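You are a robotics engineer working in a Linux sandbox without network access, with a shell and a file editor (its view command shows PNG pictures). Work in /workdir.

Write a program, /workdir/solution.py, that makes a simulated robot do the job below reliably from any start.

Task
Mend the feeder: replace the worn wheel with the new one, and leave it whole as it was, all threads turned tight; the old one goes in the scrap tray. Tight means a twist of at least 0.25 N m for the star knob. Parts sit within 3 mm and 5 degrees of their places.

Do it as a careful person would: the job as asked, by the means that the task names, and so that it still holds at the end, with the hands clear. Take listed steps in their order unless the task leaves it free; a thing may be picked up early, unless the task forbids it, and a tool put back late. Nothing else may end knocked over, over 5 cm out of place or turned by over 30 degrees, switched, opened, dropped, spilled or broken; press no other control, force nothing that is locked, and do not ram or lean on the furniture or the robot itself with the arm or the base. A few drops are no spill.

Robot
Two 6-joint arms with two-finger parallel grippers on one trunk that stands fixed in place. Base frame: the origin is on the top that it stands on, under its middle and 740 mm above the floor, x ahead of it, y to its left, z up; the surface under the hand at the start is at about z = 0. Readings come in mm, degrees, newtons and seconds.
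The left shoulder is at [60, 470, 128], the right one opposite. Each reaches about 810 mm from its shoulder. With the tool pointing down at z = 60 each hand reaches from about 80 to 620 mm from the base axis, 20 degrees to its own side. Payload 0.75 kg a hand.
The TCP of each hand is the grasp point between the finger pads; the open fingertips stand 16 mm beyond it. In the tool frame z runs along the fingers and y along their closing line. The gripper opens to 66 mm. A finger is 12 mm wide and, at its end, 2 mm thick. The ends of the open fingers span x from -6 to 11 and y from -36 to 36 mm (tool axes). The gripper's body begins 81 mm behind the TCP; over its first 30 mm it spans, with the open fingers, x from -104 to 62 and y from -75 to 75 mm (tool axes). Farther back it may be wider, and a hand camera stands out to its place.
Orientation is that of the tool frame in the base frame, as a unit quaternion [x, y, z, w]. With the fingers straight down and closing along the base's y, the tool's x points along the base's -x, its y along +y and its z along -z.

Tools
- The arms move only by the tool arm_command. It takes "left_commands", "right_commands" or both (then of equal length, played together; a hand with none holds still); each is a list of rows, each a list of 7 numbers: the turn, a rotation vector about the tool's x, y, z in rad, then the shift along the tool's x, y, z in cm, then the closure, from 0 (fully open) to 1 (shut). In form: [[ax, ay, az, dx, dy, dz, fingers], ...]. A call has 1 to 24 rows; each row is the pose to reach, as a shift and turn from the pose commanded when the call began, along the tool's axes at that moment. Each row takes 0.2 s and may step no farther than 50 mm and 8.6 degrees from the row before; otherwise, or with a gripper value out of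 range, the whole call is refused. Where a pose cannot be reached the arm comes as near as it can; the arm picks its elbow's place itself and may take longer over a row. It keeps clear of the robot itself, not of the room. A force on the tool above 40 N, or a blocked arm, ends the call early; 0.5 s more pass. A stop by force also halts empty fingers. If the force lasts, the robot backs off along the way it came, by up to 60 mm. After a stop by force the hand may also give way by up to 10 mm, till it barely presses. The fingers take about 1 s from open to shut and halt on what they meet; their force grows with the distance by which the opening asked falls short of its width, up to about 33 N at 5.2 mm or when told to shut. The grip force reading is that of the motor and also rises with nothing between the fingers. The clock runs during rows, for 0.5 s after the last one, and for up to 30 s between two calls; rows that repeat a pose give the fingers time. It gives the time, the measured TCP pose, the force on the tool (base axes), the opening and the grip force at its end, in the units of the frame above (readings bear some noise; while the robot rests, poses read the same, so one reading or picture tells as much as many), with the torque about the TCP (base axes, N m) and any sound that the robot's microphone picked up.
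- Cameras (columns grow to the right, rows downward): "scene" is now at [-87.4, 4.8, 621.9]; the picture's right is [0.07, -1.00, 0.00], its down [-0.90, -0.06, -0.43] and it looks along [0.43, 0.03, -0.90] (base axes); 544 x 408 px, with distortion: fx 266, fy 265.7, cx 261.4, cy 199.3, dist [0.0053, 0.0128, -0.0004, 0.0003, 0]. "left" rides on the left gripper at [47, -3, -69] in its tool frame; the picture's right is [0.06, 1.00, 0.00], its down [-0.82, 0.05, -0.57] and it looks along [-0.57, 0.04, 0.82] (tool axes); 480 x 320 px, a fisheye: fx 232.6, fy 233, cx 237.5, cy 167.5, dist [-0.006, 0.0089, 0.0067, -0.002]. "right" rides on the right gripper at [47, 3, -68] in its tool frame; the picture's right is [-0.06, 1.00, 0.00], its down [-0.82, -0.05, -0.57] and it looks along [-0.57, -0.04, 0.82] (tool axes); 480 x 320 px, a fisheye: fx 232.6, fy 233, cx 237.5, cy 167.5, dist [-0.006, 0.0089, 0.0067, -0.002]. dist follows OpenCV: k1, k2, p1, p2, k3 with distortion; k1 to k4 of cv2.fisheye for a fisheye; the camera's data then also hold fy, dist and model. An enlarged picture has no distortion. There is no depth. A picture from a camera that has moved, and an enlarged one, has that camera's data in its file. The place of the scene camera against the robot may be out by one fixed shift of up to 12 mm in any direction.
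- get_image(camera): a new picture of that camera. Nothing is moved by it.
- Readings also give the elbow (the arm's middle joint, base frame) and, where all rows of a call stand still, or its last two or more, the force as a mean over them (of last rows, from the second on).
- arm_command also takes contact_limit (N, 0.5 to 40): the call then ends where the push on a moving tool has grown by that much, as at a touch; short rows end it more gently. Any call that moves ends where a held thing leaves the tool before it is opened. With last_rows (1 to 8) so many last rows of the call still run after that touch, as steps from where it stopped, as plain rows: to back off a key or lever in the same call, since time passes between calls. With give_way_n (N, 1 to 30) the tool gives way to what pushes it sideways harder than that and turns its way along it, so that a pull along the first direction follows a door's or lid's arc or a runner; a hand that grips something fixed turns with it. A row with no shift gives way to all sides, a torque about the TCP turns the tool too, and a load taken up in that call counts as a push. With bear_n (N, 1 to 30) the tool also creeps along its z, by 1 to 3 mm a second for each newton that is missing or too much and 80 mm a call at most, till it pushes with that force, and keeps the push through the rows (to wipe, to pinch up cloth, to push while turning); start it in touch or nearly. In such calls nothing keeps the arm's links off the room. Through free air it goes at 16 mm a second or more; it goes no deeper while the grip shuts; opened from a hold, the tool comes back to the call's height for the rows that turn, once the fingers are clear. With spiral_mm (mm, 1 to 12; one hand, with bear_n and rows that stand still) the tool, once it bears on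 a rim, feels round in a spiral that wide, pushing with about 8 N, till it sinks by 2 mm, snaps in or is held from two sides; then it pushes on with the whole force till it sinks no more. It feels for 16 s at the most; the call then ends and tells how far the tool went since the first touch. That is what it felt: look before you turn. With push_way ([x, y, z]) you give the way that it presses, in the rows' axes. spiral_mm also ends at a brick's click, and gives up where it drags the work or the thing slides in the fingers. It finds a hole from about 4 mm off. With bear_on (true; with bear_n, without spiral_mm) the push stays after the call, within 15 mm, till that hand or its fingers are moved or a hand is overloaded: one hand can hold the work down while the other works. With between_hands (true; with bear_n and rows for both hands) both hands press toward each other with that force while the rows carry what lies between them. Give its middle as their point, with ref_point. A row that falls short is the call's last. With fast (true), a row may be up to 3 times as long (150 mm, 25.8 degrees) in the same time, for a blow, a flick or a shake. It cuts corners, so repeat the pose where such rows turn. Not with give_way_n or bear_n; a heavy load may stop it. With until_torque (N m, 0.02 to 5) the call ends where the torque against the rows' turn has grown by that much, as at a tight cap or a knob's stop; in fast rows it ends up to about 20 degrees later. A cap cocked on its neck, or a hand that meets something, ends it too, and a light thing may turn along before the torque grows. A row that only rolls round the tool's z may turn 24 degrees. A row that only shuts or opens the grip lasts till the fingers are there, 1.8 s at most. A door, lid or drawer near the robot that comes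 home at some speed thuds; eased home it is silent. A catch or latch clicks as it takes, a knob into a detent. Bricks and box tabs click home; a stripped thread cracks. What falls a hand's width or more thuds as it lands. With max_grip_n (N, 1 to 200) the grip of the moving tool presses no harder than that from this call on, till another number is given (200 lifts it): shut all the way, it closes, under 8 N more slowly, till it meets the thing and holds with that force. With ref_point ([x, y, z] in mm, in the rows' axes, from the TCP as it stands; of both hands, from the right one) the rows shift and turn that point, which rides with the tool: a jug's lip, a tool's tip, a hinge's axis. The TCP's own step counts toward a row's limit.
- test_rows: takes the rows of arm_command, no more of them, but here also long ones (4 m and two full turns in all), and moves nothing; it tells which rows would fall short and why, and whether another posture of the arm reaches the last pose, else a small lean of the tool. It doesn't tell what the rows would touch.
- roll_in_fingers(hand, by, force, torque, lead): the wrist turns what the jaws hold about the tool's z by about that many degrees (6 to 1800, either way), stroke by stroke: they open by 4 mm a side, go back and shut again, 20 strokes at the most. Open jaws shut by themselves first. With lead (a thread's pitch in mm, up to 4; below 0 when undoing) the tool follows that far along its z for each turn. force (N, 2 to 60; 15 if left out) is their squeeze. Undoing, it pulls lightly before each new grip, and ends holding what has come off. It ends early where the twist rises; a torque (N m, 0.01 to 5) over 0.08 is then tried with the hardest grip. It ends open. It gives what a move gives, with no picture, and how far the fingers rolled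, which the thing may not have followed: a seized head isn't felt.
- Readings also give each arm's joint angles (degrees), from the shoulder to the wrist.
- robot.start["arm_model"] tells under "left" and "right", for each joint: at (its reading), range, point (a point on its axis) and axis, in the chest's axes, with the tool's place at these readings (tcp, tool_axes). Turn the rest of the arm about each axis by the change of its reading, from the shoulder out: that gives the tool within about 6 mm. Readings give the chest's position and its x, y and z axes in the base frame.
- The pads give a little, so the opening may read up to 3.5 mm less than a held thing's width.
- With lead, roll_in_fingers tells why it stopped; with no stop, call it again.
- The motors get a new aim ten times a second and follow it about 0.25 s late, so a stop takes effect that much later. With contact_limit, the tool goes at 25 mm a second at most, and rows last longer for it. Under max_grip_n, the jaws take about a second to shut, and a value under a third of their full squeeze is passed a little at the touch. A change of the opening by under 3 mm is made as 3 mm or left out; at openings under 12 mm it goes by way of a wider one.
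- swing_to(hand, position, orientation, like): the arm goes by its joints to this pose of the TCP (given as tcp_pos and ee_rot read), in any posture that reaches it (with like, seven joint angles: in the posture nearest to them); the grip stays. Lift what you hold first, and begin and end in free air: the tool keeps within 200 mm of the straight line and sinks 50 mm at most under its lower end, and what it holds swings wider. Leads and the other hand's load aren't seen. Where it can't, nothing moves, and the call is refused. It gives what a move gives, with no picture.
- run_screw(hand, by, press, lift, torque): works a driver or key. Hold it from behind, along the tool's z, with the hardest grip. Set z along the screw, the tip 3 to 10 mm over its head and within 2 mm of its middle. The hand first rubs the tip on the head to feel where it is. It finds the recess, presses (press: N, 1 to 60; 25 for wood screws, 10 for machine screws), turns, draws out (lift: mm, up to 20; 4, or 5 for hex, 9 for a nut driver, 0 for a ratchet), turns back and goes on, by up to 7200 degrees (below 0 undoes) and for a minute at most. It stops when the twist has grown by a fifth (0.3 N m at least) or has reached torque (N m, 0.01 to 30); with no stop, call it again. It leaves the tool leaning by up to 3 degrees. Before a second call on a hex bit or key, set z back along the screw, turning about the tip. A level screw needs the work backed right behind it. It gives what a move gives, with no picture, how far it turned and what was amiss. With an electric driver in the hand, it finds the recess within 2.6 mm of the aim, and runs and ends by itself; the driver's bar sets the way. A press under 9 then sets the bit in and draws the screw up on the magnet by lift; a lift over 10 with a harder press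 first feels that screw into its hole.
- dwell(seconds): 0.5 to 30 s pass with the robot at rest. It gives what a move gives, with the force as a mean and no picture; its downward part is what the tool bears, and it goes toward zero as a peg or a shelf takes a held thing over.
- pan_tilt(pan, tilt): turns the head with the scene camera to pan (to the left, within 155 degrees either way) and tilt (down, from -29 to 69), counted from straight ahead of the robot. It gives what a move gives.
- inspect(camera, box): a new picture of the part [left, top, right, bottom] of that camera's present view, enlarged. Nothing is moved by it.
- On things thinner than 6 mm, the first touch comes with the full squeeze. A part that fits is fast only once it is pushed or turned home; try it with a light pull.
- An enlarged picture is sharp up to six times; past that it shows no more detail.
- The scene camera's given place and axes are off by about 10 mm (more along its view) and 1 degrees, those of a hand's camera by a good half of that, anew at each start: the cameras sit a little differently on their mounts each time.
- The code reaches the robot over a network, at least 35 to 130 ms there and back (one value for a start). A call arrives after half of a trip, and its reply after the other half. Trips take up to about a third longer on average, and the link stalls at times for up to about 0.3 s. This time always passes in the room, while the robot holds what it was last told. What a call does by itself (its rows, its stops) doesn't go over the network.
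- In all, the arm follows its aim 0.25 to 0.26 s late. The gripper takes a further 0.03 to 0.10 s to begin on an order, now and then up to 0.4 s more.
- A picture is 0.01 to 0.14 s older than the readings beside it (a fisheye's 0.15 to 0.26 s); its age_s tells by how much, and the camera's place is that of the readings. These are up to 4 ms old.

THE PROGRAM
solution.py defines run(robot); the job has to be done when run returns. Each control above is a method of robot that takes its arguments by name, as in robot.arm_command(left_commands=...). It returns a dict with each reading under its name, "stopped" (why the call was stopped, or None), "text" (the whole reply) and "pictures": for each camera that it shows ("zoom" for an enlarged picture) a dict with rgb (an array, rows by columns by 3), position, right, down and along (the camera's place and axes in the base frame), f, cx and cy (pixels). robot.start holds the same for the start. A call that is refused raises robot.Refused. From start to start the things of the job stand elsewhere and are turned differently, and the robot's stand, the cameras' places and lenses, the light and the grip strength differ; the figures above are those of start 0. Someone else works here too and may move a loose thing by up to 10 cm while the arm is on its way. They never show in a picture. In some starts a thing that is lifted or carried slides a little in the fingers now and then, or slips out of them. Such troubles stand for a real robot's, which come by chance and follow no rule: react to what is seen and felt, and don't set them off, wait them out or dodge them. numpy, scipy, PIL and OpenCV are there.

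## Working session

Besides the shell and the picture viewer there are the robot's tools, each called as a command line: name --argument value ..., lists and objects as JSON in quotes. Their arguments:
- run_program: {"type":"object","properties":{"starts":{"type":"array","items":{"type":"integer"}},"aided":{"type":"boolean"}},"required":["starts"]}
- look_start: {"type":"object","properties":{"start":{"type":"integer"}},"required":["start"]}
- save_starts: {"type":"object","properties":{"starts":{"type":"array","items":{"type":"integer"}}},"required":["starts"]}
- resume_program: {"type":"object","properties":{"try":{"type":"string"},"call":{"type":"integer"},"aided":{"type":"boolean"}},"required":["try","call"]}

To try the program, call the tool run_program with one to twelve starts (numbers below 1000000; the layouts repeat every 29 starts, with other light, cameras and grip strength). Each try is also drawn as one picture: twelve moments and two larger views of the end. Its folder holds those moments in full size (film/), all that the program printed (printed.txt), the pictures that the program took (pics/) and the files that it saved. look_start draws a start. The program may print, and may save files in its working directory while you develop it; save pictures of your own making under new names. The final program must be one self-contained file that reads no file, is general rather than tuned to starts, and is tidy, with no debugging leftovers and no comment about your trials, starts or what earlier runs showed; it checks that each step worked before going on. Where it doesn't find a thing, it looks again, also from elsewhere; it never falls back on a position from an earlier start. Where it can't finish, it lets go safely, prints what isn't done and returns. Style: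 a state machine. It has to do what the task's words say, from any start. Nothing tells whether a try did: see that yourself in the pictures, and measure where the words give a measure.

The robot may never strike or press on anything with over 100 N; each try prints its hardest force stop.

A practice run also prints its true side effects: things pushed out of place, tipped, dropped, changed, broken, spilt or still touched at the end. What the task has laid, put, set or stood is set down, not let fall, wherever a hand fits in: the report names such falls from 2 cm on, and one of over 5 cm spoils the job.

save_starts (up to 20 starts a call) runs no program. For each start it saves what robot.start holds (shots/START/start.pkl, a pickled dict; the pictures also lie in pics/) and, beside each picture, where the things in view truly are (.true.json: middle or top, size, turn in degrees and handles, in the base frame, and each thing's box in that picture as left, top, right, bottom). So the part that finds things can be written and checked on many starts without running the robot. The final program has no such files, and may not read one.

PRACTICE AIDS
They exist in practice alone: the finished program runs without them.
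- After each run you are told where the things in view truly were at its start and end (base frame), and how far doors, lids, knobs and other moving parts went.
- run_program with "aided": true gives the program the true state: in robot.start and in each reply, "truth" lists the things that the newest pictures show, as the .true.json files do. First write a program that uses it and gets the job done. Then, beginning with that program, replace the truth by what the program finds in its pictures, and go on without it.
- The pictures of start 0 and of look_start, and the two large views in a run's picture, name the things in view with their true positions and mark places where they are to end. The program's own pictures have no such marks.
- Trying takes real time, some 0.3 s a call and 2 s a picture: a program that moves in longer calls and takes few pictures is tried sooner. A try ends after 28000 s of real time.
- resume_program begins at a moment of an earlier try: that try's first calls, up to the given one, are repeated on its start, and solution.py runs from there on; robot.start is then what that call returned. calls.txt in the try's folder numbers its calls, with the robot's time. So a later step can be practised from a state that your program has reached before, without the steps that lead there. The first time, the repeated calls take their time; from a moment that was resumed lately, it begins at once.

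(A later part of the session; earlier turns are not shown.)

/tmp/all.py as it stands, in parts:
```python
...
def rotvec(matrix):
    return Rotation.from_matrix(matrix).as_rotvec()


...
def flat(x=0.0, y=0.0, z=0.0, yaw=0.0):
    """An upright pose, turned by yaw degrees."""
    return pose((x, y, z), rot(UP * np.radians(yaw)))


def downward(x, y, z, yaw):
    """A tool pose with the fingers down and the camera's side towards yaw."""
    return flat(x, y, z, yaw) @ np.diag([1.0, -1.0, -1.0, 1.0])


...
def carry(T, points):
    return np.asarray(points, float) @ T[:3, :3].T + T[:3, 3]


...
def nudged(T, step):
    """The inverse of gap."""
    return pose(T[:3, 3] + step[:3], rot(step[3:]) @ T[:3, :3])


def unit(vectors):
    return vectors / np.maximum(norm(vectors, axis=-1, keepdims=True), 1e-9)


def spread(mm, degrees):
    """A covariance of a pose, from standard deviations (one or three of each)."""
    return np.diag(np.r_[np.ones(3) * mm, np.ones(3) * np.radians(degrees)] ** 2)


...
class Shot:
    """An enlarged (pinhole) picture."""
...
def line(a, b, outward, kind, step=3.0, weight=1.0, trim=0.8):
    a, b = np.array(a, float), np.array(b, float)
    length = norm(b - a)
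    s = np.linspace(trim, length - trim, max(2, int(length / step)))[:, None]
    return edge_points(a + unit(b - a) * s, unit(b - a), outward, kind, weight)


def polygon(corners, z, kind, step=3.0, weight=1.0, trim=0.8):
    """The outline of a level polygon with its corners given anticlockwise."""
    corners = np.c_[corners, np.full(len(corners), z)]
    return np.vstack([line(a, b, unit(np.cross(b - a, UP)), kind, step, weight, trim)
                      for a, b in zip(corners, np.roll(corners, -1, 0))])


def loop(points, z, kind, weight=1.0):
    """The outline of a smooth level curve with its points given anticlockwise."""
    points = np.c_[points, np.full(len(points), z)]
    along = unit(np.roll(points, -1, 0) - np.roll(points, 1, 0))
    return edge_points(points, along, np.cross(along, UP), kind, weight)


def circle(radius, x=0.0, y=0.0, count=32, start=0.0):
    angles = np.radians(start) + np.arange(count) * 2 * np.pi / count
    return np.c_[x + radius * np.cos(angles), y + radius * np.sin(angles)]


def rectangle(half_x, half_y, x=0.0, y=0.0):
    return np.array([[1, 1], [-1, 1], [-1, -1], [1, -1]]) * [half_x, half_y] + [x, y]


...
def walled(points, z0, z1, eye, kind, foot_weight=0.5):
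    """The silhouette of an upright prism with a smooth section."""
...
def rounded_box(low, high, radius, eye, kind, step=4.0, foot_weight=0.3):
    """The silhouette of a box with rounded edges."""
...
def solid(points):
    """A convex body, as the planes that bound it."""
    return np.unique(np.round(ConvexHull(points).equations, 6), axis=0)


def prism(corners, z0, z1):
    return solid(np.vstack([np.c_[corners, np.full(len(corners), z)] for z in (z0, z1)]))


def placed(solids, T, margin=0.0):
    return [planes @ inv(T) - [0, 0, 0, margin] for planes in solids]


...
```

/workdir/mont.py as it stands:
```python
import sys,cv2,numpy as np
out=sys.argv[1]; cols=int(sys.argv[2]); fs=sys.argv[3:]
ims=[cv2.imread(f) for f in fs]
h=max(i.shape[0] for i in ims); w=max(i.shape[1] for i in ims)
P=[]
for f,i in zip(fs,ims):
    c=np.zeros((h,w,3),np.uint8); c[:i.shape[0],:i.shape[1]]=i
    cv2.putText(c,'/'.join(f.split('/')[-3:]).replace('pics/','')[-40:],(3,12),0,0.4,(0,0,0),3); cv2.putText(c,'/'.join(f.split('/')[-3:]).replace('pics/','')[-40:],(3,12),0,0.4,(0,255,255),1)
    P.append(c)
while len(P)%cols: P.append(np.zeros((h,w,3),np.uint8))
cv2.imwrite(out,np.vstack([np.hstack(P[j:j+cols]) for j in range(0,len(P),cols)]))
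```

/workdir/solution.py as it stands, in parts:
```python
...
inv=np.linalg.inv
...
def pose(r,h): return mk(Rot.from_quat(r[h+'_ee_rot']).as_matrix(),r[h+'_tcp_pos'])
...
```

```bash
cd /workdir; cat > src/c_models.py <<'EOF'

# ---------------------------------------------------------------- the things (mm, origin under them)

POST_X, SHAFT_X, IDLER_X, STUD_X = -74.1, -28.1, 19.0, 68.0
PLATE_SEAT, WHEEL_SEAT, KNOB_SEAT, PIN_TOP, STUD_TOP = 60.0, 34.0, 67.0, 70.2, 83.0
G = dict(k0=3.0, kz=19.25, kr=16.87, ka=1.95, kb=5.94, kh=4.25, wr=26.0, wz=24.0, w0=0.0, hub=14.5, sq=7.5,
         ux=-4.5, ul=12.35, uw=7.85, uz=17.95, ph=4.62, hz=24.0)


class Feeder:
    """The base with its bolts and strap guides; x points to the stud."""

    guides = [rectangle(1.75, 8.05, x, y) for x in (-3.45, 3.45) for y in (-48.4, 48.4)]
    marks = np.vstack([polygon(circle(4.5, x, y, 6), 32.4, BRIGHT, 2.0, trim=1.3) for x, y in rectangle(88.1, 48.1)]
                      + [polygon(guide, 50.75, BRIGHT, 3.0, 0.5) for guide in guides])
    solids = [prism(guide, 29, 50.75) for guide in guides] + [
        prism(circle(9, POST_X, count=8), 29, 60), prism(circle(8, STUD_X, count=8), 29, 60),
        prism(circle(4.5, STUD_X, count=8), 60, STUD_TOP), prism(circle(18, IDLER_X, count=12), 29, 58)]
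    bounds = np.vstack([np.c_[rectangle(100, 60), np.full(4, z)] for z in (0, 30)])

    def outline(self, eye):
        return np.vstack([rounded_box((-100, -60, 0), (100, 60, 29.3), 5.0, eye, GREEN), self.marks])


class Knob:
    name = "star knob"
    solids = [prism(circle(14.5, count=10), 3, 19)]
    hull = [prism(circle(19.5, count=12), 0, 19.5)]
    bounds = np.vstack([np.c_[circle(20, count=8), np.full(8, z)] for z in (0, 20)])

    def outline(self, eye):
        angles = np.arange(80) * np.pi / 40
        star = circle(1.0, count=80) * (G['kr'] + G['ka'] * np.cos(5 * angles))[:, None]
        return np.vstack([walled(star, G['k0'], G['kz'], eye, RED), loop(circle(G['kb'], count=24), G['kz'], YELLOW),
                          loop(circle(G['kh'], count=24), G['kz'], DARK)])


class Plate:
    """The bridge plate; its frame lies over the feeder's when it is fitted."""

    name = "bridge plate"
    solids = [prism(rectangle(86, 16, -2), 0, 7), prism(rectangle(11.5, 7, -4.5), 7, 24)]
    hull = [solids[0], prism(rectangle(12.5, 8, -4.5), 7, 25)]
    bounds = np.vstack([np.c_[rectangle(86, 16, -2), np.full(4, z)] for z in (0, 25)])

    def outline(self, eye):
        top = polygon(rectangle(86, 16.05, -2), 7, BRIGHT, 3.0)
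        holes = [loop(circle(G['ph'], x, count=16), 7, DARK) for x in (POST_X, SHAFT_X, IDLER_X, STUD_X)]
        grip = rounded_box((G['ux'] - G['ul'], -G['uw'], 0), (G['ux'] + G['ul'], G['uw'], 7 + G['uz']), 3.0, eye, DARK, 1.5)
        return np.vstack([top, *holes, grip[grip[:, 2] > 9]])


class Wheel:
    name = "new wheel"
    solids = [prism(circle(25.5, count=16), 0, 24)]
    hull = [prism(circle(26.5, count=16), 0, 24)]
    bounds = np.vstack([np.c_[circle(28, count=8), np.full(8, z)] for z in (0, 24)])

    def outline(self, eye):
        return np.vstack([walled(circle(G['wr'], count=72), G['w0'], G['wz'], eye, WARM),
                          loop(circle(G['hub'], count=40), G['hz'], COOL),
                          polygon(rectangle(G['sq'], G['sq']), G['hz'], DARK, 1.3)])


class Fingers:
    """The two fingers at a given opening, in the tool's frame."""

    solids = []

    def __init__(self, opening):
        self.half = opening / 2

    def outline(self, eye):
        rows = []
        for side in (1, -1):
            near, far = np.array([8.6, side * (self.half + 0.1), 16.0]), np.array([-1.5, side * self.half, 15.6])
            rows += [line(near, near + (5.3, side * 16.1, -31), (1, 0, 0), DARK, 1.5),
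                     line(near, far, (0, -side, 0), DARK, 0.7),
                     line(far, far + (-15.6, side * 4.5, -41), (0, -side, 0), DARK, 1.5)]
        return np.vstack(rows)

    def hull(self):
        finger = np.array([[8.6, 0, 16], [8.6, 1, 16], [-1.5, 0, 16], [-1.5, 1, 16], [19, 31, -44], [19, 4, -44],
                           [-24, 31, -44], [-24, 4, -44]])
        mount = np.array([[x, y, z] for x in (-30, 29) for y in (12, 90) for z in (-36, -62)])
        return [solid((body + (0, self.half, 0)) * (1, side, 1)) for body in (finger, mount) for side in (1, -1)]

EOF
cat > src/d_arm.py <<'EOF'

# ---------------------------------------------------------------- cameras

class Lens:
    """Asks a camera for enlarged pictures of chosen points."""

    def __init__(self, robot, name):
        picture = robot.start["pictures"][name]
        self.robot, self.name = robot, name
        self.size = np.array(picture["rgb"].shape[1::-1])
        self.K = np.array([[picture["f"], 0, picture["cx"]], [0, picture.get("fy", picture["f"]), picture["cy"]], [0, 0, 1]])
        self.dist = np.array(picture.get("dist", np.zeros(4)), float)
        self.undo = (cv2.fisheye if picture.get("model") == "fisheye" else cv2).undistortPoints

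    def rays(self, pixels):
        return self.undo(np.array(pixels, float).reshape(-1, 1, 2), self.K, self.dist).reshape(-1, 2)

    def shoot(self, points, margin=8.0):
        """An enlarged picture round these points (camera frame), with a margin in mm."""
        depth = np.maximum(points[:, 2:], 20.0)
        rays = points[:, :2] / depth
        low = np.maximum((rays - margin / depth).min(0), (-1.25, -1.7))
        high = np.maximum(np.minimum((rays + margin / depth).max(0), (1.25, 0.9)), low + 0.1)
        middle, half = (low + high) / 2, max(high - low) / 2

        def misfit(box):
            corners = self.rays([(u, v) for u in np.linspace(box[0], box[2], 5) for v in np.linspace(box[1], box[3], 5)])
            a, b = corners.min(0), corners.max(0)
            return [*((a + b) / 2 - middle), (b - a)[0] / 2 - half, 0.02 * ((b - a)[1] - half)]

        bounds = np.r_[0, 0, 24, 12], np.r_[self.size - (24, 12), self.size]
        centre = np.arctan(middle) * self.K[0, 0] + self.K[:2, 2]
        box = np.clip(np.r_[centre - 20, centre + 20], bounds[0] + 1, bounds[1] - 1)
        box = np.round(least_squares(misfit, box, bounds=bounds, max_nfev=30).x).astype(int)
        box[2:] = np.maximum(box[2:], box[:2] + (24, 12))
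        picture = self.robot.inspect(camera=self.name, box=box.tolist())["pictures"]["zoom"]
        return Shot(picture)


def camera_pose(picture):
    axes = np.column_stack([picture["right"], picture["down"], picture["along"]])
    return pose(picture["position"], Rotation.from_matrix(axes).as_matrix())


# ---------------------------------------------------------------- an arm

FULL_OPENING = 66.0
JOINTS = [0, 1, 3, 4, 5, 6]
DEAD_BAND = np.radians([0.3, 0.7, 0.55, 0.22, 0.25, 0.4])


class Arm:
    """One arm with its gripper and camera. Poses are true ones: the readings as corrected by pictures."""

    def __init__(self, robot, side):
        self.robot, self.side = robot, side
        model, chest = robot.start["arm_model"][side], robot.start["chest position"]
        self.at, self.limits = np.radians(model["at"])[JOINTS], np.radians(model["range"])[JOINTS]
        self.points, self.axes = np.array(model["point"])[JOINTS] + chest, unit(np.array(model["axis"])[JOINTS])
        self.home = pose(np.add(model["tcp"], chest), Rotation.from_matrix(np.transpose(model["tool_axes"])).as_matrix())
        self.shoulder = self.points[1]
        self.lens = Lens(robot, side)
        self.closure = 0.0
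        self.sag = np.radians([0, -1.1, -0.5, 0, 0, 0])
        # What separates the true pose from the read one: joint zeros, the base's place, a local rest.
        self.error = np.zeros(16)
        self.doubt = np.diag(np.r_[np.radians([0.8, 0.8, 0.8, 2.5, 2.5, 3.5]), 15, 15, 4, np.radians(1.5), np.zeros(6)] ** 2)
        self.read = None
        self.note(robot.start)
        self.forget_aim()
        self.mount = inv(self.read) @ camera_pose(robot.start["pictures"][side])

    # -- kinematics

    def forward(self, q):
        T, axes, points = np.eye(4), [], []
        for axis, point, angle in zip(self.axes, self.points, q - self.at):
            axes.append(T[:3, :3] @ axis)
            points.append(carry(T, point))
            R = rot(axis * angle)
            T = T @ pose(point - R @ point, R)
        T = T @ self.home
        return T, np.vstack([np.cross(axes, T[:3, 3] - np.array(points)).T, np.transpose(axes)])

    def inverse(self, T, q):
        for _ in range(25):
            reached, jacobian = self.forward(q)
            miss = gap(reached, T)
            if norm(miss * LEVER) < 0.01:
                break
            weighted = jacobian * LEVER[:, None]
            step = np.linalg.solve(weighted.T @ weighted + 4 * np.eye(6), weighted.T @ (miss * LEVER))
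            q = q + step * min(1.0, 0.4 / np.abs(step).max())
        return q

    # -- readings and their correction

    def note(self, reply):
        read = pose(reply[self.side + "_tcp_pos"], Rotation.from_quat(reply[self.side + "_ee_rot"]).as_matrix())
        if self.read is not None:
            travel = norm(gap(self.read, read)[:3])
            self.doubt[10:, 10:] += spread(0.1, 0.03) * (travel + 1)
        self.read, self.reply = read, reply
        self.q = self.inverse(read, np.radians(reply[self.side + "_joint angles"])[JOINTS])
        self.opening = reply[self.side + "_finger_gap"]
        self.force = np.array(reply[self.side + "_force"])

    def error_terms(self, q):
        T, jacobian = self.forward(q)
        base = np.c_[np.eye(6)[:, :3], np.r_[np.cross(UP, T[:3, 3] - (200, 0, 0)), UP]]
        return np.c_[jacobian, base, np.eye(6)]

    @property
    def tool(self):
        return nudged(self.read, self.error_terms(self.q) @ self.error)

    @property
    def camera(self):
        return self.tool @ self.mount

    def lever_terms(self, point):
        """How the error terms show at a point that rides with the tool."""
        shift = np.eye(6)
        shift[:3, 3:] = np.cross(point - self.tool[:3, 3], np.eye(3))
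        return shift @ self.error_terms(self.q)

    def doubt_in_view(self, T):
        """The covariance, in the camera's frame, of a thing known to stand at T."""
        H = np.kron(np.eye(2), self.camera[:3, :3].T) @ self.lever_terms(T[:3, 3])
        return H @ self.doubt @ H.T

    def correct(self, fit, known, axes=slice(None)):
        """Learn from a thing that the fit shows and that is known to stand at a pose, along these axes."""
        for _ in range(2):
            turn = np.kron(np.eye(2), self.camera[:3, :3])
            seen = self.camera @ fit.T
            H = self.lever_terms(seen[:3, 3])[axes]
            noise = (turn @ fit.cov @ turn.T)[axes][:, axes]
            gain = self.doubt @ H.T @ inv(H @ self.doubt @ H.T + noise)
            if _ == 0:
                before = self.error.copy()
            self.error = before + gain @ (gap(seen, known)[axes] + H @ (self.error - before))
        self.doubt = self.doubt - gain @ H @ self.doubt

    def joints_for(self, T):
        """The joint readings at which the tool truly stands at T."""
        q = self.inverse(T, self.q)
        for _ in range(2):
            step = self.error_terms(q) @ self.error
            q = self.inverse(pose(T[:3, 3] - step[:3], rot(-step[3:]) @ T[:3, :3]), q)
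        return q

    def forget_aim(self):
        """After a call that moved the commanded pose by itself, take it to lie amid the joints' play."""
        self.aim = self.forward(self.q + self.sag)[0]

    # -- motion

    def play(self, aims, closure=None, **options):
        """Command a list of poses, one a row. Returns why the call was stopped, if it was."""
        self.closure = self.closure if closure is None else closure
        rows = []
        for aim in aims:
            step = inv(self.aim) @ aim
            rows.append([*map(float, rotvec(step[:3, :3])), *map(float, step[:3, 3] / 10), float(self.closure)])
        reply = self.robot.arm_command(**{self.side + "_commands": rows}, **options)
        self.note(reply)
        self.aim = aims[-1]
        if reply["stopped"]:
            self.forget_aim()
        return reply["stopped"]

    def aim_for(self, q, start=None, share=1.0):
        """The command that brings the joints to q, allowing for their sag and friction."""
        way = q - (self.q if start is None else start)
        return self.forward(q + self.sag + share * DEAD_BAND * np.clip(way / np.radians(0.15), -1, 1))[0]

    def learn_sag(self, before):
        moved = self.q - before
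        lag = self.inverse(self.aim, self.q) - self.q
        sure = np.abs(moved) > np.radians(0.4)
        self.sag[sure] += 0.6 * (lag - DEAD_BAND * np.sign(moved) - self.sag)[sure]

    def move(self, goal, step=25.0, **options):
        """Go to a pose in a straight line, by rows of at most step mm."""
        start, q0, q1 = self.tool, self.q, self.joints_for(goal)
        a, b = self.forward(q0)[0], self.forward(q1)[0]
        way = gap(a, b)
        count = int(np.ceil(max(norm(way[:3]) / step, np.degrees(norm(way[3:])) / 7, 1)))
        aims, q = [], q0
        for k in range(1, count + 1):
            last, q = q, self.inverse(nudged(a, way * k / count), q)
            aims.append(self.aim_for(q, last))
        aims = bridged([self.aim] + aims) + aims[-1:]
        for first in range(0, len(aims), 24):
            stopped = self.play(aims[first:first + 24], **options)
            if stopped:
                return stopped
        self.learn_sag(q0)

    def miss(self, goal, held=np.eye(4)):
        """What is left to go for a frame that rides with the tool (mm and degrees)."""
        return gap(self.tool @ held, goal) * (1, 1, 1, 57.3, 57.3, 57.3)

    def settle(self, goal, tolerance, held=np.eye(4), tries=10):
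        """Close in on a pose, against the joints' friction, till each axis is within its tolerance."""
        for _ in range(tries):
            if norm(self.miss(goal, held) / tolerance) < 1:
                return True
            before = self.q
            need = self.joints_for(goal @ inv(held)) - before
            lag = self.inverse(self.aim, before) - before
            effect = norm(self.forward(before)[1] * (np.r_[1, 1, 1, 57.3, 57.3, 57.3] / tolerance)[:, None], axis=0)
            active = np.abs(need) * effect > 0.3
            edge = self.sag + 0.7 * DEAD_BAND * np.sign(need)
            lag = np.where((edge - lag) * need > 0, edge, lag) * active + lag * ~active
            aim = self.forward(before + lag + 0.8 * need * active)[0]
            if self.play(bridged([self.aim, aim]) + [aim]):
                return False
            self.learn_sag(before)
        return norm(self.miss(goal, held) / tolerance) < 1

    def grip(self, opening, **options):
        """Set the fingers' opening (0 shuts them) and wait for them."""
        self.play([self.aim] * 6, float(np.clip(1 - opening / FULL_OPENING, 0, 1)), **options)

    # -- seeing

    def shoot(self, points, margin=8.0):
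        return self.lens.shoot(carry(inv(self.camera), points), margin)

    def blockers(self):
        return placed(Fingers(self.opening).hull(), inv(self.mount), 1.0)


LEVER = np.array([1, 1, 1, 200, 200, 200])


def bridged(aims):
    """The poses after the first, with more in between where a step is too long for one row."""
    rows = []
    for a, b in zip(aims, aims[1:]):
        way = gap(a, b)
        count = int(np.ceil(max(norm(way[:3]) / 48, np.degrees(norm(way[3:])) / 8.3, 1)))
        rows += [nudged(a, way * k / count) for k in range(1, count + 1)]
    return rows

EOF
cat > dev/exp_common.py <<'EOF'
import pickle, time
np.set_printoptions(precision=2, suppress=True, linewidth=220)
def deg6(v): return np.r_[v[:3],np.degrees(v[3:])]
FITS=[]
def keep(tag,*fits):
    FITS.append((tag,[dict(model=type(f.model).__name__,T=f.T,share=f.share,blockers=f.blockers,pics=[dict(rgb=s.raw,f=s.f,cx=s.centre[0],cy=s.centre[1]) for s in f.shots]) for f in fits]))
    pickle.dump(FITS,open('fits.pkl','wb'))
_si=Shot.__init__
def _init(self,p): _si(self,p); self.raw=p['rgb']
Shot.__init__=_init
def quat(T): return Rotation.from_matrix(T[:3,:3]).as_quat().tolist()
def swing(arm,T):
    aim=arm.aim_for(arm.joints_for(T),share=0)
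    arm.note(arm.robot.swing_to(hand=arm.side,position=aim[:3,3].tolist(),orientation=quat(aim))); arm.aim=aim
def best(model,shots,T,doubt,blockers,search,turns=(0,),depths=(0,)):
    ray=unit(T[:3,3])
    c=[Fit(model,shots,nudged(T,np.r_[ray*d,0,0,0]),doubt,blockers,search,turns,reach=max(2,min(6,search/2))) for d in depths]
    return max(c,key=lambda f:f.share)
def calibrate(arm):
    T=inv(arm.mount); fing=Fingers(arm.opening)
    shot=arm.lens.shoot(carry(T,[[0,-48,0],[0,48,0],[9,0,16],[-15,0,-10]]),12)
    f=best(fing,[shot],T,spread(6,0.6),[],14,depths=(-8,0,8))
    f=Fit(fing,[shot],nudged(T,np.r_[gap(T,f.T)[:3],0,0,0]),spread(6,0.6),reach=1.5)
    arm.mount=inv(f.T); print('mount',arm.mount[:3,3],f.share)
def see_feeder(arm,F,parts,first=False,held=[]):
    C=inv(arm.camera); shot=arm.shoot(carry(F,Feeder.bounds),20 if first else 6)
    def bl(T): return arm.blockers()+[b for m,P in parts for b in placed(m.hull,T@P,1.5)]+[b for m,P in held for b in placed(m.hull,inv(arm.mount)@P,2)]
    T=C@F
    if first: f=best(Feeder(),[shot],T,spread(20,5),bl(T),25,(-6,-3,0,3,6),(-15,0,15))
    else: f=best(Feeder(),[shot],T,spread(5,2),bl(T),4)
    f=Fit(Feeder(),[shot],f.T,spread(20,5),bl(f.T),reach=1.5)
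    print('  feeder %.2f %d'%(f.share,f.count),'surprise',deg6(gap(arm.camera@f.T,F)),'sd',deg6(np.sqrt(np.diag(f.cov))))
    arm.correct(f,F); keep('feeder',f); return f
def see_part(arm,model,W,search=5,turns=(0,),doubt=spread(5,3),blockers=[],tag='part'):
    shot=arm.shoot(carry(W,model.bounds),search+4); T=inv(arm.camera)@W
    f=best(model,[shot],T,doubt,arm.blockers()+blockers,search,turns)
    keep(tag,f); print('  ',model.name,'%.2f %d'%(f.share,f.count),'sd',deg6(np.sqrt(np.diag(f.cov))))
    return f
def txt(r): return ' | '.join(l for l in r['text'].split('\n') if not any(l.startswith(k) for k in ('left_','chest','head','right_elbow','right_ee')))
EOF
cat > dev/e1.py <<'EOF'
def run(robot):
    R,L=Arm(robot,'right'),Arm(robot,'left')
    T={t['name']:t for t in robot.start['truth'] if 'centre' in t}
    F=flat(*T['strap feeder']['centre'][:2],0,T['strap feeder']['yaw'])
    swing(L,downward(250,400,250,180)); swing(R,downward(200,-250,200,-90)); calibrate(R)
    parts=[(Plate,flat(z=60)),(Knob,flat(68,0,67)),(Wheel,flat(-28,0,34))]
    R.move(F@downward(40,0,160,0)); see_feeder(R,F,parts,True)
    R.move(F@downward(68,0,120,0)); see_feeder(R,F,parts)
    g=F@downward(68,0,120,0); print(R.miss(g)); print(R.settle(g,np.array([.6,.6,1,.6,.6,1])),R.miss(g))
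    f=see_part(R,Knob(),F@flat(68,0,67)); print(deg6(gap(np.eye(4),inv(F)@R.camera@f.T)))
    R.grip(50)
    g=F@downward(68,0,87,0); R.move(g,step=8); print(R.miss(g)); print(R.settle(g,np.array([.6,.6,1,.6,.6,1])),R.miss(g))
    see_feeder(R,F,parts)
    for k in range(6):
        r=robot.roll_in_fingers(hand='right',by=-360,force=25,lead=-2); R.note(r); R.forget_aim(); print(txt(r)); print('tool',deg6(gap(downward(0,0,0,0),inv(F)@R.tool)))
        f=see_part(R,Knob(),F@flat(68,0,68+1.5*k),turns=range(0,72,9)); print(deg6(gap(np.eye(4),inv(F)@R.camera@f.T)))
        if R.opening<39: break
    robot.get_image(camera='right')
EOF
cat > mk.sh <<'EOF'
#!/bin/bash
cd /workdir; cat src/[a-z]_*.py "$@" > solution.py; python3 -m py_compile solution.py
EOF
chmod +x mk.sh; ./mk.sh dev/exp_common.py dev/e1.py
```

```text
(no output)
```

run_program --starts '[0]' --aided true

```text
start 0: the program ran to its end; ended at 76 s after 37 calls; force stops 0; side effects: fu knob is still touched; fu bridge is still touched; picture: runs/008_start0/film.png
truly, at the start (base frame, mm): strap feeder middle [180.0, -6.0, 42.0], turned -97.0 degrees; new wheel middle [267.0, -178.0, 12.0], turned -40.0 degrees; bridge plate middle [181.0, -4.0, 73.0], turned -97.0 degrees; star knob middle [172.0, -74.0, 77.0], turned -97.0 degrees; worn wheel middle [184.0, 22.0, 46.0], turned -97.0 degrees; scrap tray top [174.0, 264.0, 4.0], turned -91.0 degrees; leaflet middle [478.0, 13.0, 133.0], turned -100.0 degrees; scrap tray middle [174.0, 264.0, 20.0], turned -91.0 degrees
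truly, at the end (base frame, mm): strap feeder middle [180.0, -6.0, 42.0], turned -97.0 degrees; new wheel middle [267.0, -178.0, 12.0], turned -40.0 degrees; bridge plate middle [181.0, -4.0, 73.0], turned -97.0 degrees; star knob middle [172.0, -74.0, 78.0], turned -88.0 degrees; worn wheel middle [184.0, 22.0, 46.0], turned -97.0 degrees; scrap tray top [174.0, 264.0, 4.0], turned -91.0 degrees; scrap tray middle [174.0, 264.0, 20.0], turned -91.0 degrees; leaflet middle [478.0, 13.0, 133.0], turned -100.0 degrees; tape roll middle [550.0, 555.0, 24.0], turned 0.0 degrees
68.17 -0.2  66.69  0.08 -0.14  8.83]
time: 67.4 | right_tcp_pos: [176.1, -68.1, 76.2] | right_force: [2.4, -4.4, 4.6] | right_mean force: [1.19, -3.97, 3.74] | right_torque: [0.12, -0.02, -0.02] | right_finger_gap: 39.8 | right_finger_force: 33.5 | right_joint angles: [75.1, 16.5, 0.0, 97.8, -2.7, 65.0, -65.4] | fingers rolled: 0.0 | strokes: 0 | stopped: the jaws are shut, and hold nothing
tool [69.8   7.47 74.21  0.58 -1.6  54.56]
   star knob 0.69 93 sd [0.17 0.16 0.46 0.69 0.75 0.49]
[68.23 -0.19 66.7   0.09 -0.13  8.79]
time: 69.6 | right_tcp_pos: [176.1, -68.1, 76.2] | right_force: [1.4, -3.8, 3.2] | right_mean force: [1.07, -4.13, 3.69] | right_torque: [0.24, -0.23, 0.02] | right_finger_gap: 39.8 | right_finger_force: 33.3 | right_joint angles: [75.1, 16.4, 0.0, 97.8, -2.7, 65.0, -65.4] | fingers rolled: 0.0 | strokes: 0 | stopped: the jaws are shut, and hold nothing
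tool [69.8   7.47 74.21  0.58 -1.6  54.56]
   star knob 0.41 59 sd [0.25 0.23 0.53 0.99 1.03 0.88]
[68.73  0.66 67.56  1.21 -0.54 14.59]
time: 71.8 | right_tcp_pos: [176.1, -68.1, 76.2] | right_force: [1.2, -4.8, 3.3] | right_mean force: [1.09, -4.36, 3.5] | right_torque: [0.27, -0.28, 0.02] | right_finger_gap: 39.8 | right_finger_force: 32.8 | right_joint angles: [75.1, 16.4, 0.0, 97.8, -2.8, 65.0, -65.4] | fingers rolled: 0.0 | strokes: 0 | stopped: the jaws are shut, and hold nothing
tool [69.8   7.47 74.21  0.58 -1.6  54.56]
   star knob 0.45 63 sd [0.26 0.25 0.58 0.94 1.14 0.93]
[68.83  0.56 67.29  1.4  -1.65 15.25]
time: 74.0 | right_tcp_pos: [176.1, -68.2, 76.2] | right_force: [1.3, -3.2, 3.6] | right_mean force: [1.02, -4.03, 3.73] | right_torque: [0.14, -0.08, 0.02] | right_finger_gap: 39.4 | right_finger_force: 32.4 | right_joint angles: [75.2, 16.4, 0.0, 97.8, -3.0, 65.0, -65.2] | fingers rolled: 0.0 | strokes: 0 | stopped: the jaws are shut, and hold nothing
tool [69.92  7.51 74.19  0.84 -1.67 54.56]
   star knob 0.43 58 sd [0.23 0.25 0.6  1.02 1.04 0.96]
[69.41  0.82 68.06  0.3  -1.87 15.18]
time: 76.2 | right_tcp_pos: [176.1, -68.3, 76.3] | right_force: [1.2, -3.2, 4.1] | right_mean force: [1.23, -3.29, 3.45] | right_torque: [0.1, -0.08, 0.0] | right_finger_gap: 39.4 | right_finger_force: 33.0 | right_joint angles: [75.2, 16.4, 0.0, 97.8, -3.1, 65.0, -65.1] | fingers rolled: 0.0 | strokes: 0 | stopped: the jaws are shut, and hold nothing
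tool [70.02  7.52 74.29  0.84 -1.67 54.56]
   star knob 0.42 59 sd [0.28 0.25 0.6  1.01 1.19 1.1 ]
[69.11  0.74 67.76  0.87 -1.47 16.43]
```

```bash
cd /workdir; head -22 runs/008_start0/printed.txt | cut -c1-520; python3 mont.py /tmp/a.png 4 $(ls runs/008_start0/pics/*zoom.png | head -7) $(ls runs/008_start0/pics/*right.png | tail -1)
```

```text
mount [ 47.85   4.07 -78.12] 1.0
  feeder 1.00 224 surprise [  1.11 -11.41  -2.8   -1.28   1.6   -3.69] sd [0.09 0.1  0.18 0.13 0.21 0.13]
  feeder 0.94 211 surprise [ 0.4  -0.18 -0.14 -0.08  0.07 -0.  ] sd [0.07 0.08 0.15 0.09 0.14 0.09]
[-0.01  0.93 -0.73  0.26 -0.1  -0.12]
True [ 0.48  0.23 -0.01  0.02 -0.18 -0.27]
   star knob 0.90 123 sd [0.2  0.16 0.37 0.65 0.76 0.45]
[68.02 -0.21 66.54  0.05  0.25  0.02]
[-0.55 -0.21  0.37 -0.13 -0.13  0.16]
True [-0.05  0.1  -0.03 -0.04 -0.05  0.24]
  feeder 0.93 160 surprise [ 0.02  0.22 -0.16  0.07 -0.03  0.04] sd [0.08 0.08 0.14 0.08 0.15 0.1 ]
time: 65.2 | right_tcp_pos: [176.1, -68.0, 76.2] | right_force: [0.9, -4.1, 2.4] | right_mean force: [1.39, -3.75, 3.8] | right_torque: [0.09, -0.09, 0.01] | right_finger_gap: 40.2 | right_finger_force: 33.1 | right_joint angles: [75.1, 16.5, 0.0, 97.8, -2.7, 65.0, -65.4] | fingers rolled: -8.0 | strokes: 1 | stopped: the grip shut on nothing
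tool [69.7   7.46 74.21  0.58 -1.6  54.56]
   star knob 0.68 92 sd [0.17 0.16 0.43 0.68 0.71 0.49]
[68.17 -0.2  66.69  0.08 -0.14  8.83]
time: 67.4 | right_tcp_pos: [176.1, -68.1, 76.2] | right_force: [2.4, -4.4, 4.6] | right_mean force: [1.19, -3.97, 3.74] | right_torque: [0.12, -0.02, -0.02] | right_finger_gap: 39.8 | right_finger_force: 33.5 | right_joint angles: [75.1, 16.5, 0.0, 97.8, -2.7, 65.0, -65.4] | fingers rolled: 0.0 | strokes: 0 | stopped: the jaws are shut, and hold nothing
tool [69.8   7.47 74.21  0.58 -1.6  54.56]
   star knob 0.69 93 sd [0.17 0.16 0.46 0.69 0.75 0.49]
[68.23 -0.19 66.7   0.09 -0.13  8.79]
time: 69.6 | right_tcp_pos: [176.1, -68.1, 76.2] | right_force: [1.4, -3.8, 3.2] | right_mean force: [1.07, -4.13, 3.69] | right_torque: [0.24, -0.23, 0.02] | right_finger_gap: 39.8 | right_finger_force: 33.3 | right_joint angles: [75.1, 16.4, 0.0, 97.8, -2.7, 65.0, -65.4] | fingers rolled: 0.0 | strokes: 0 | stopped: the jaws are shut, and hold nothing
tool [69.8   7.47 74.21  0.58 -1.6  54.56]
   star knob 0.41 59 sd [0.25 0.23 0.53 0.99 1.03 0.88]
[68.73  0.66 67.56  1.21 -0.54 14.59]
```

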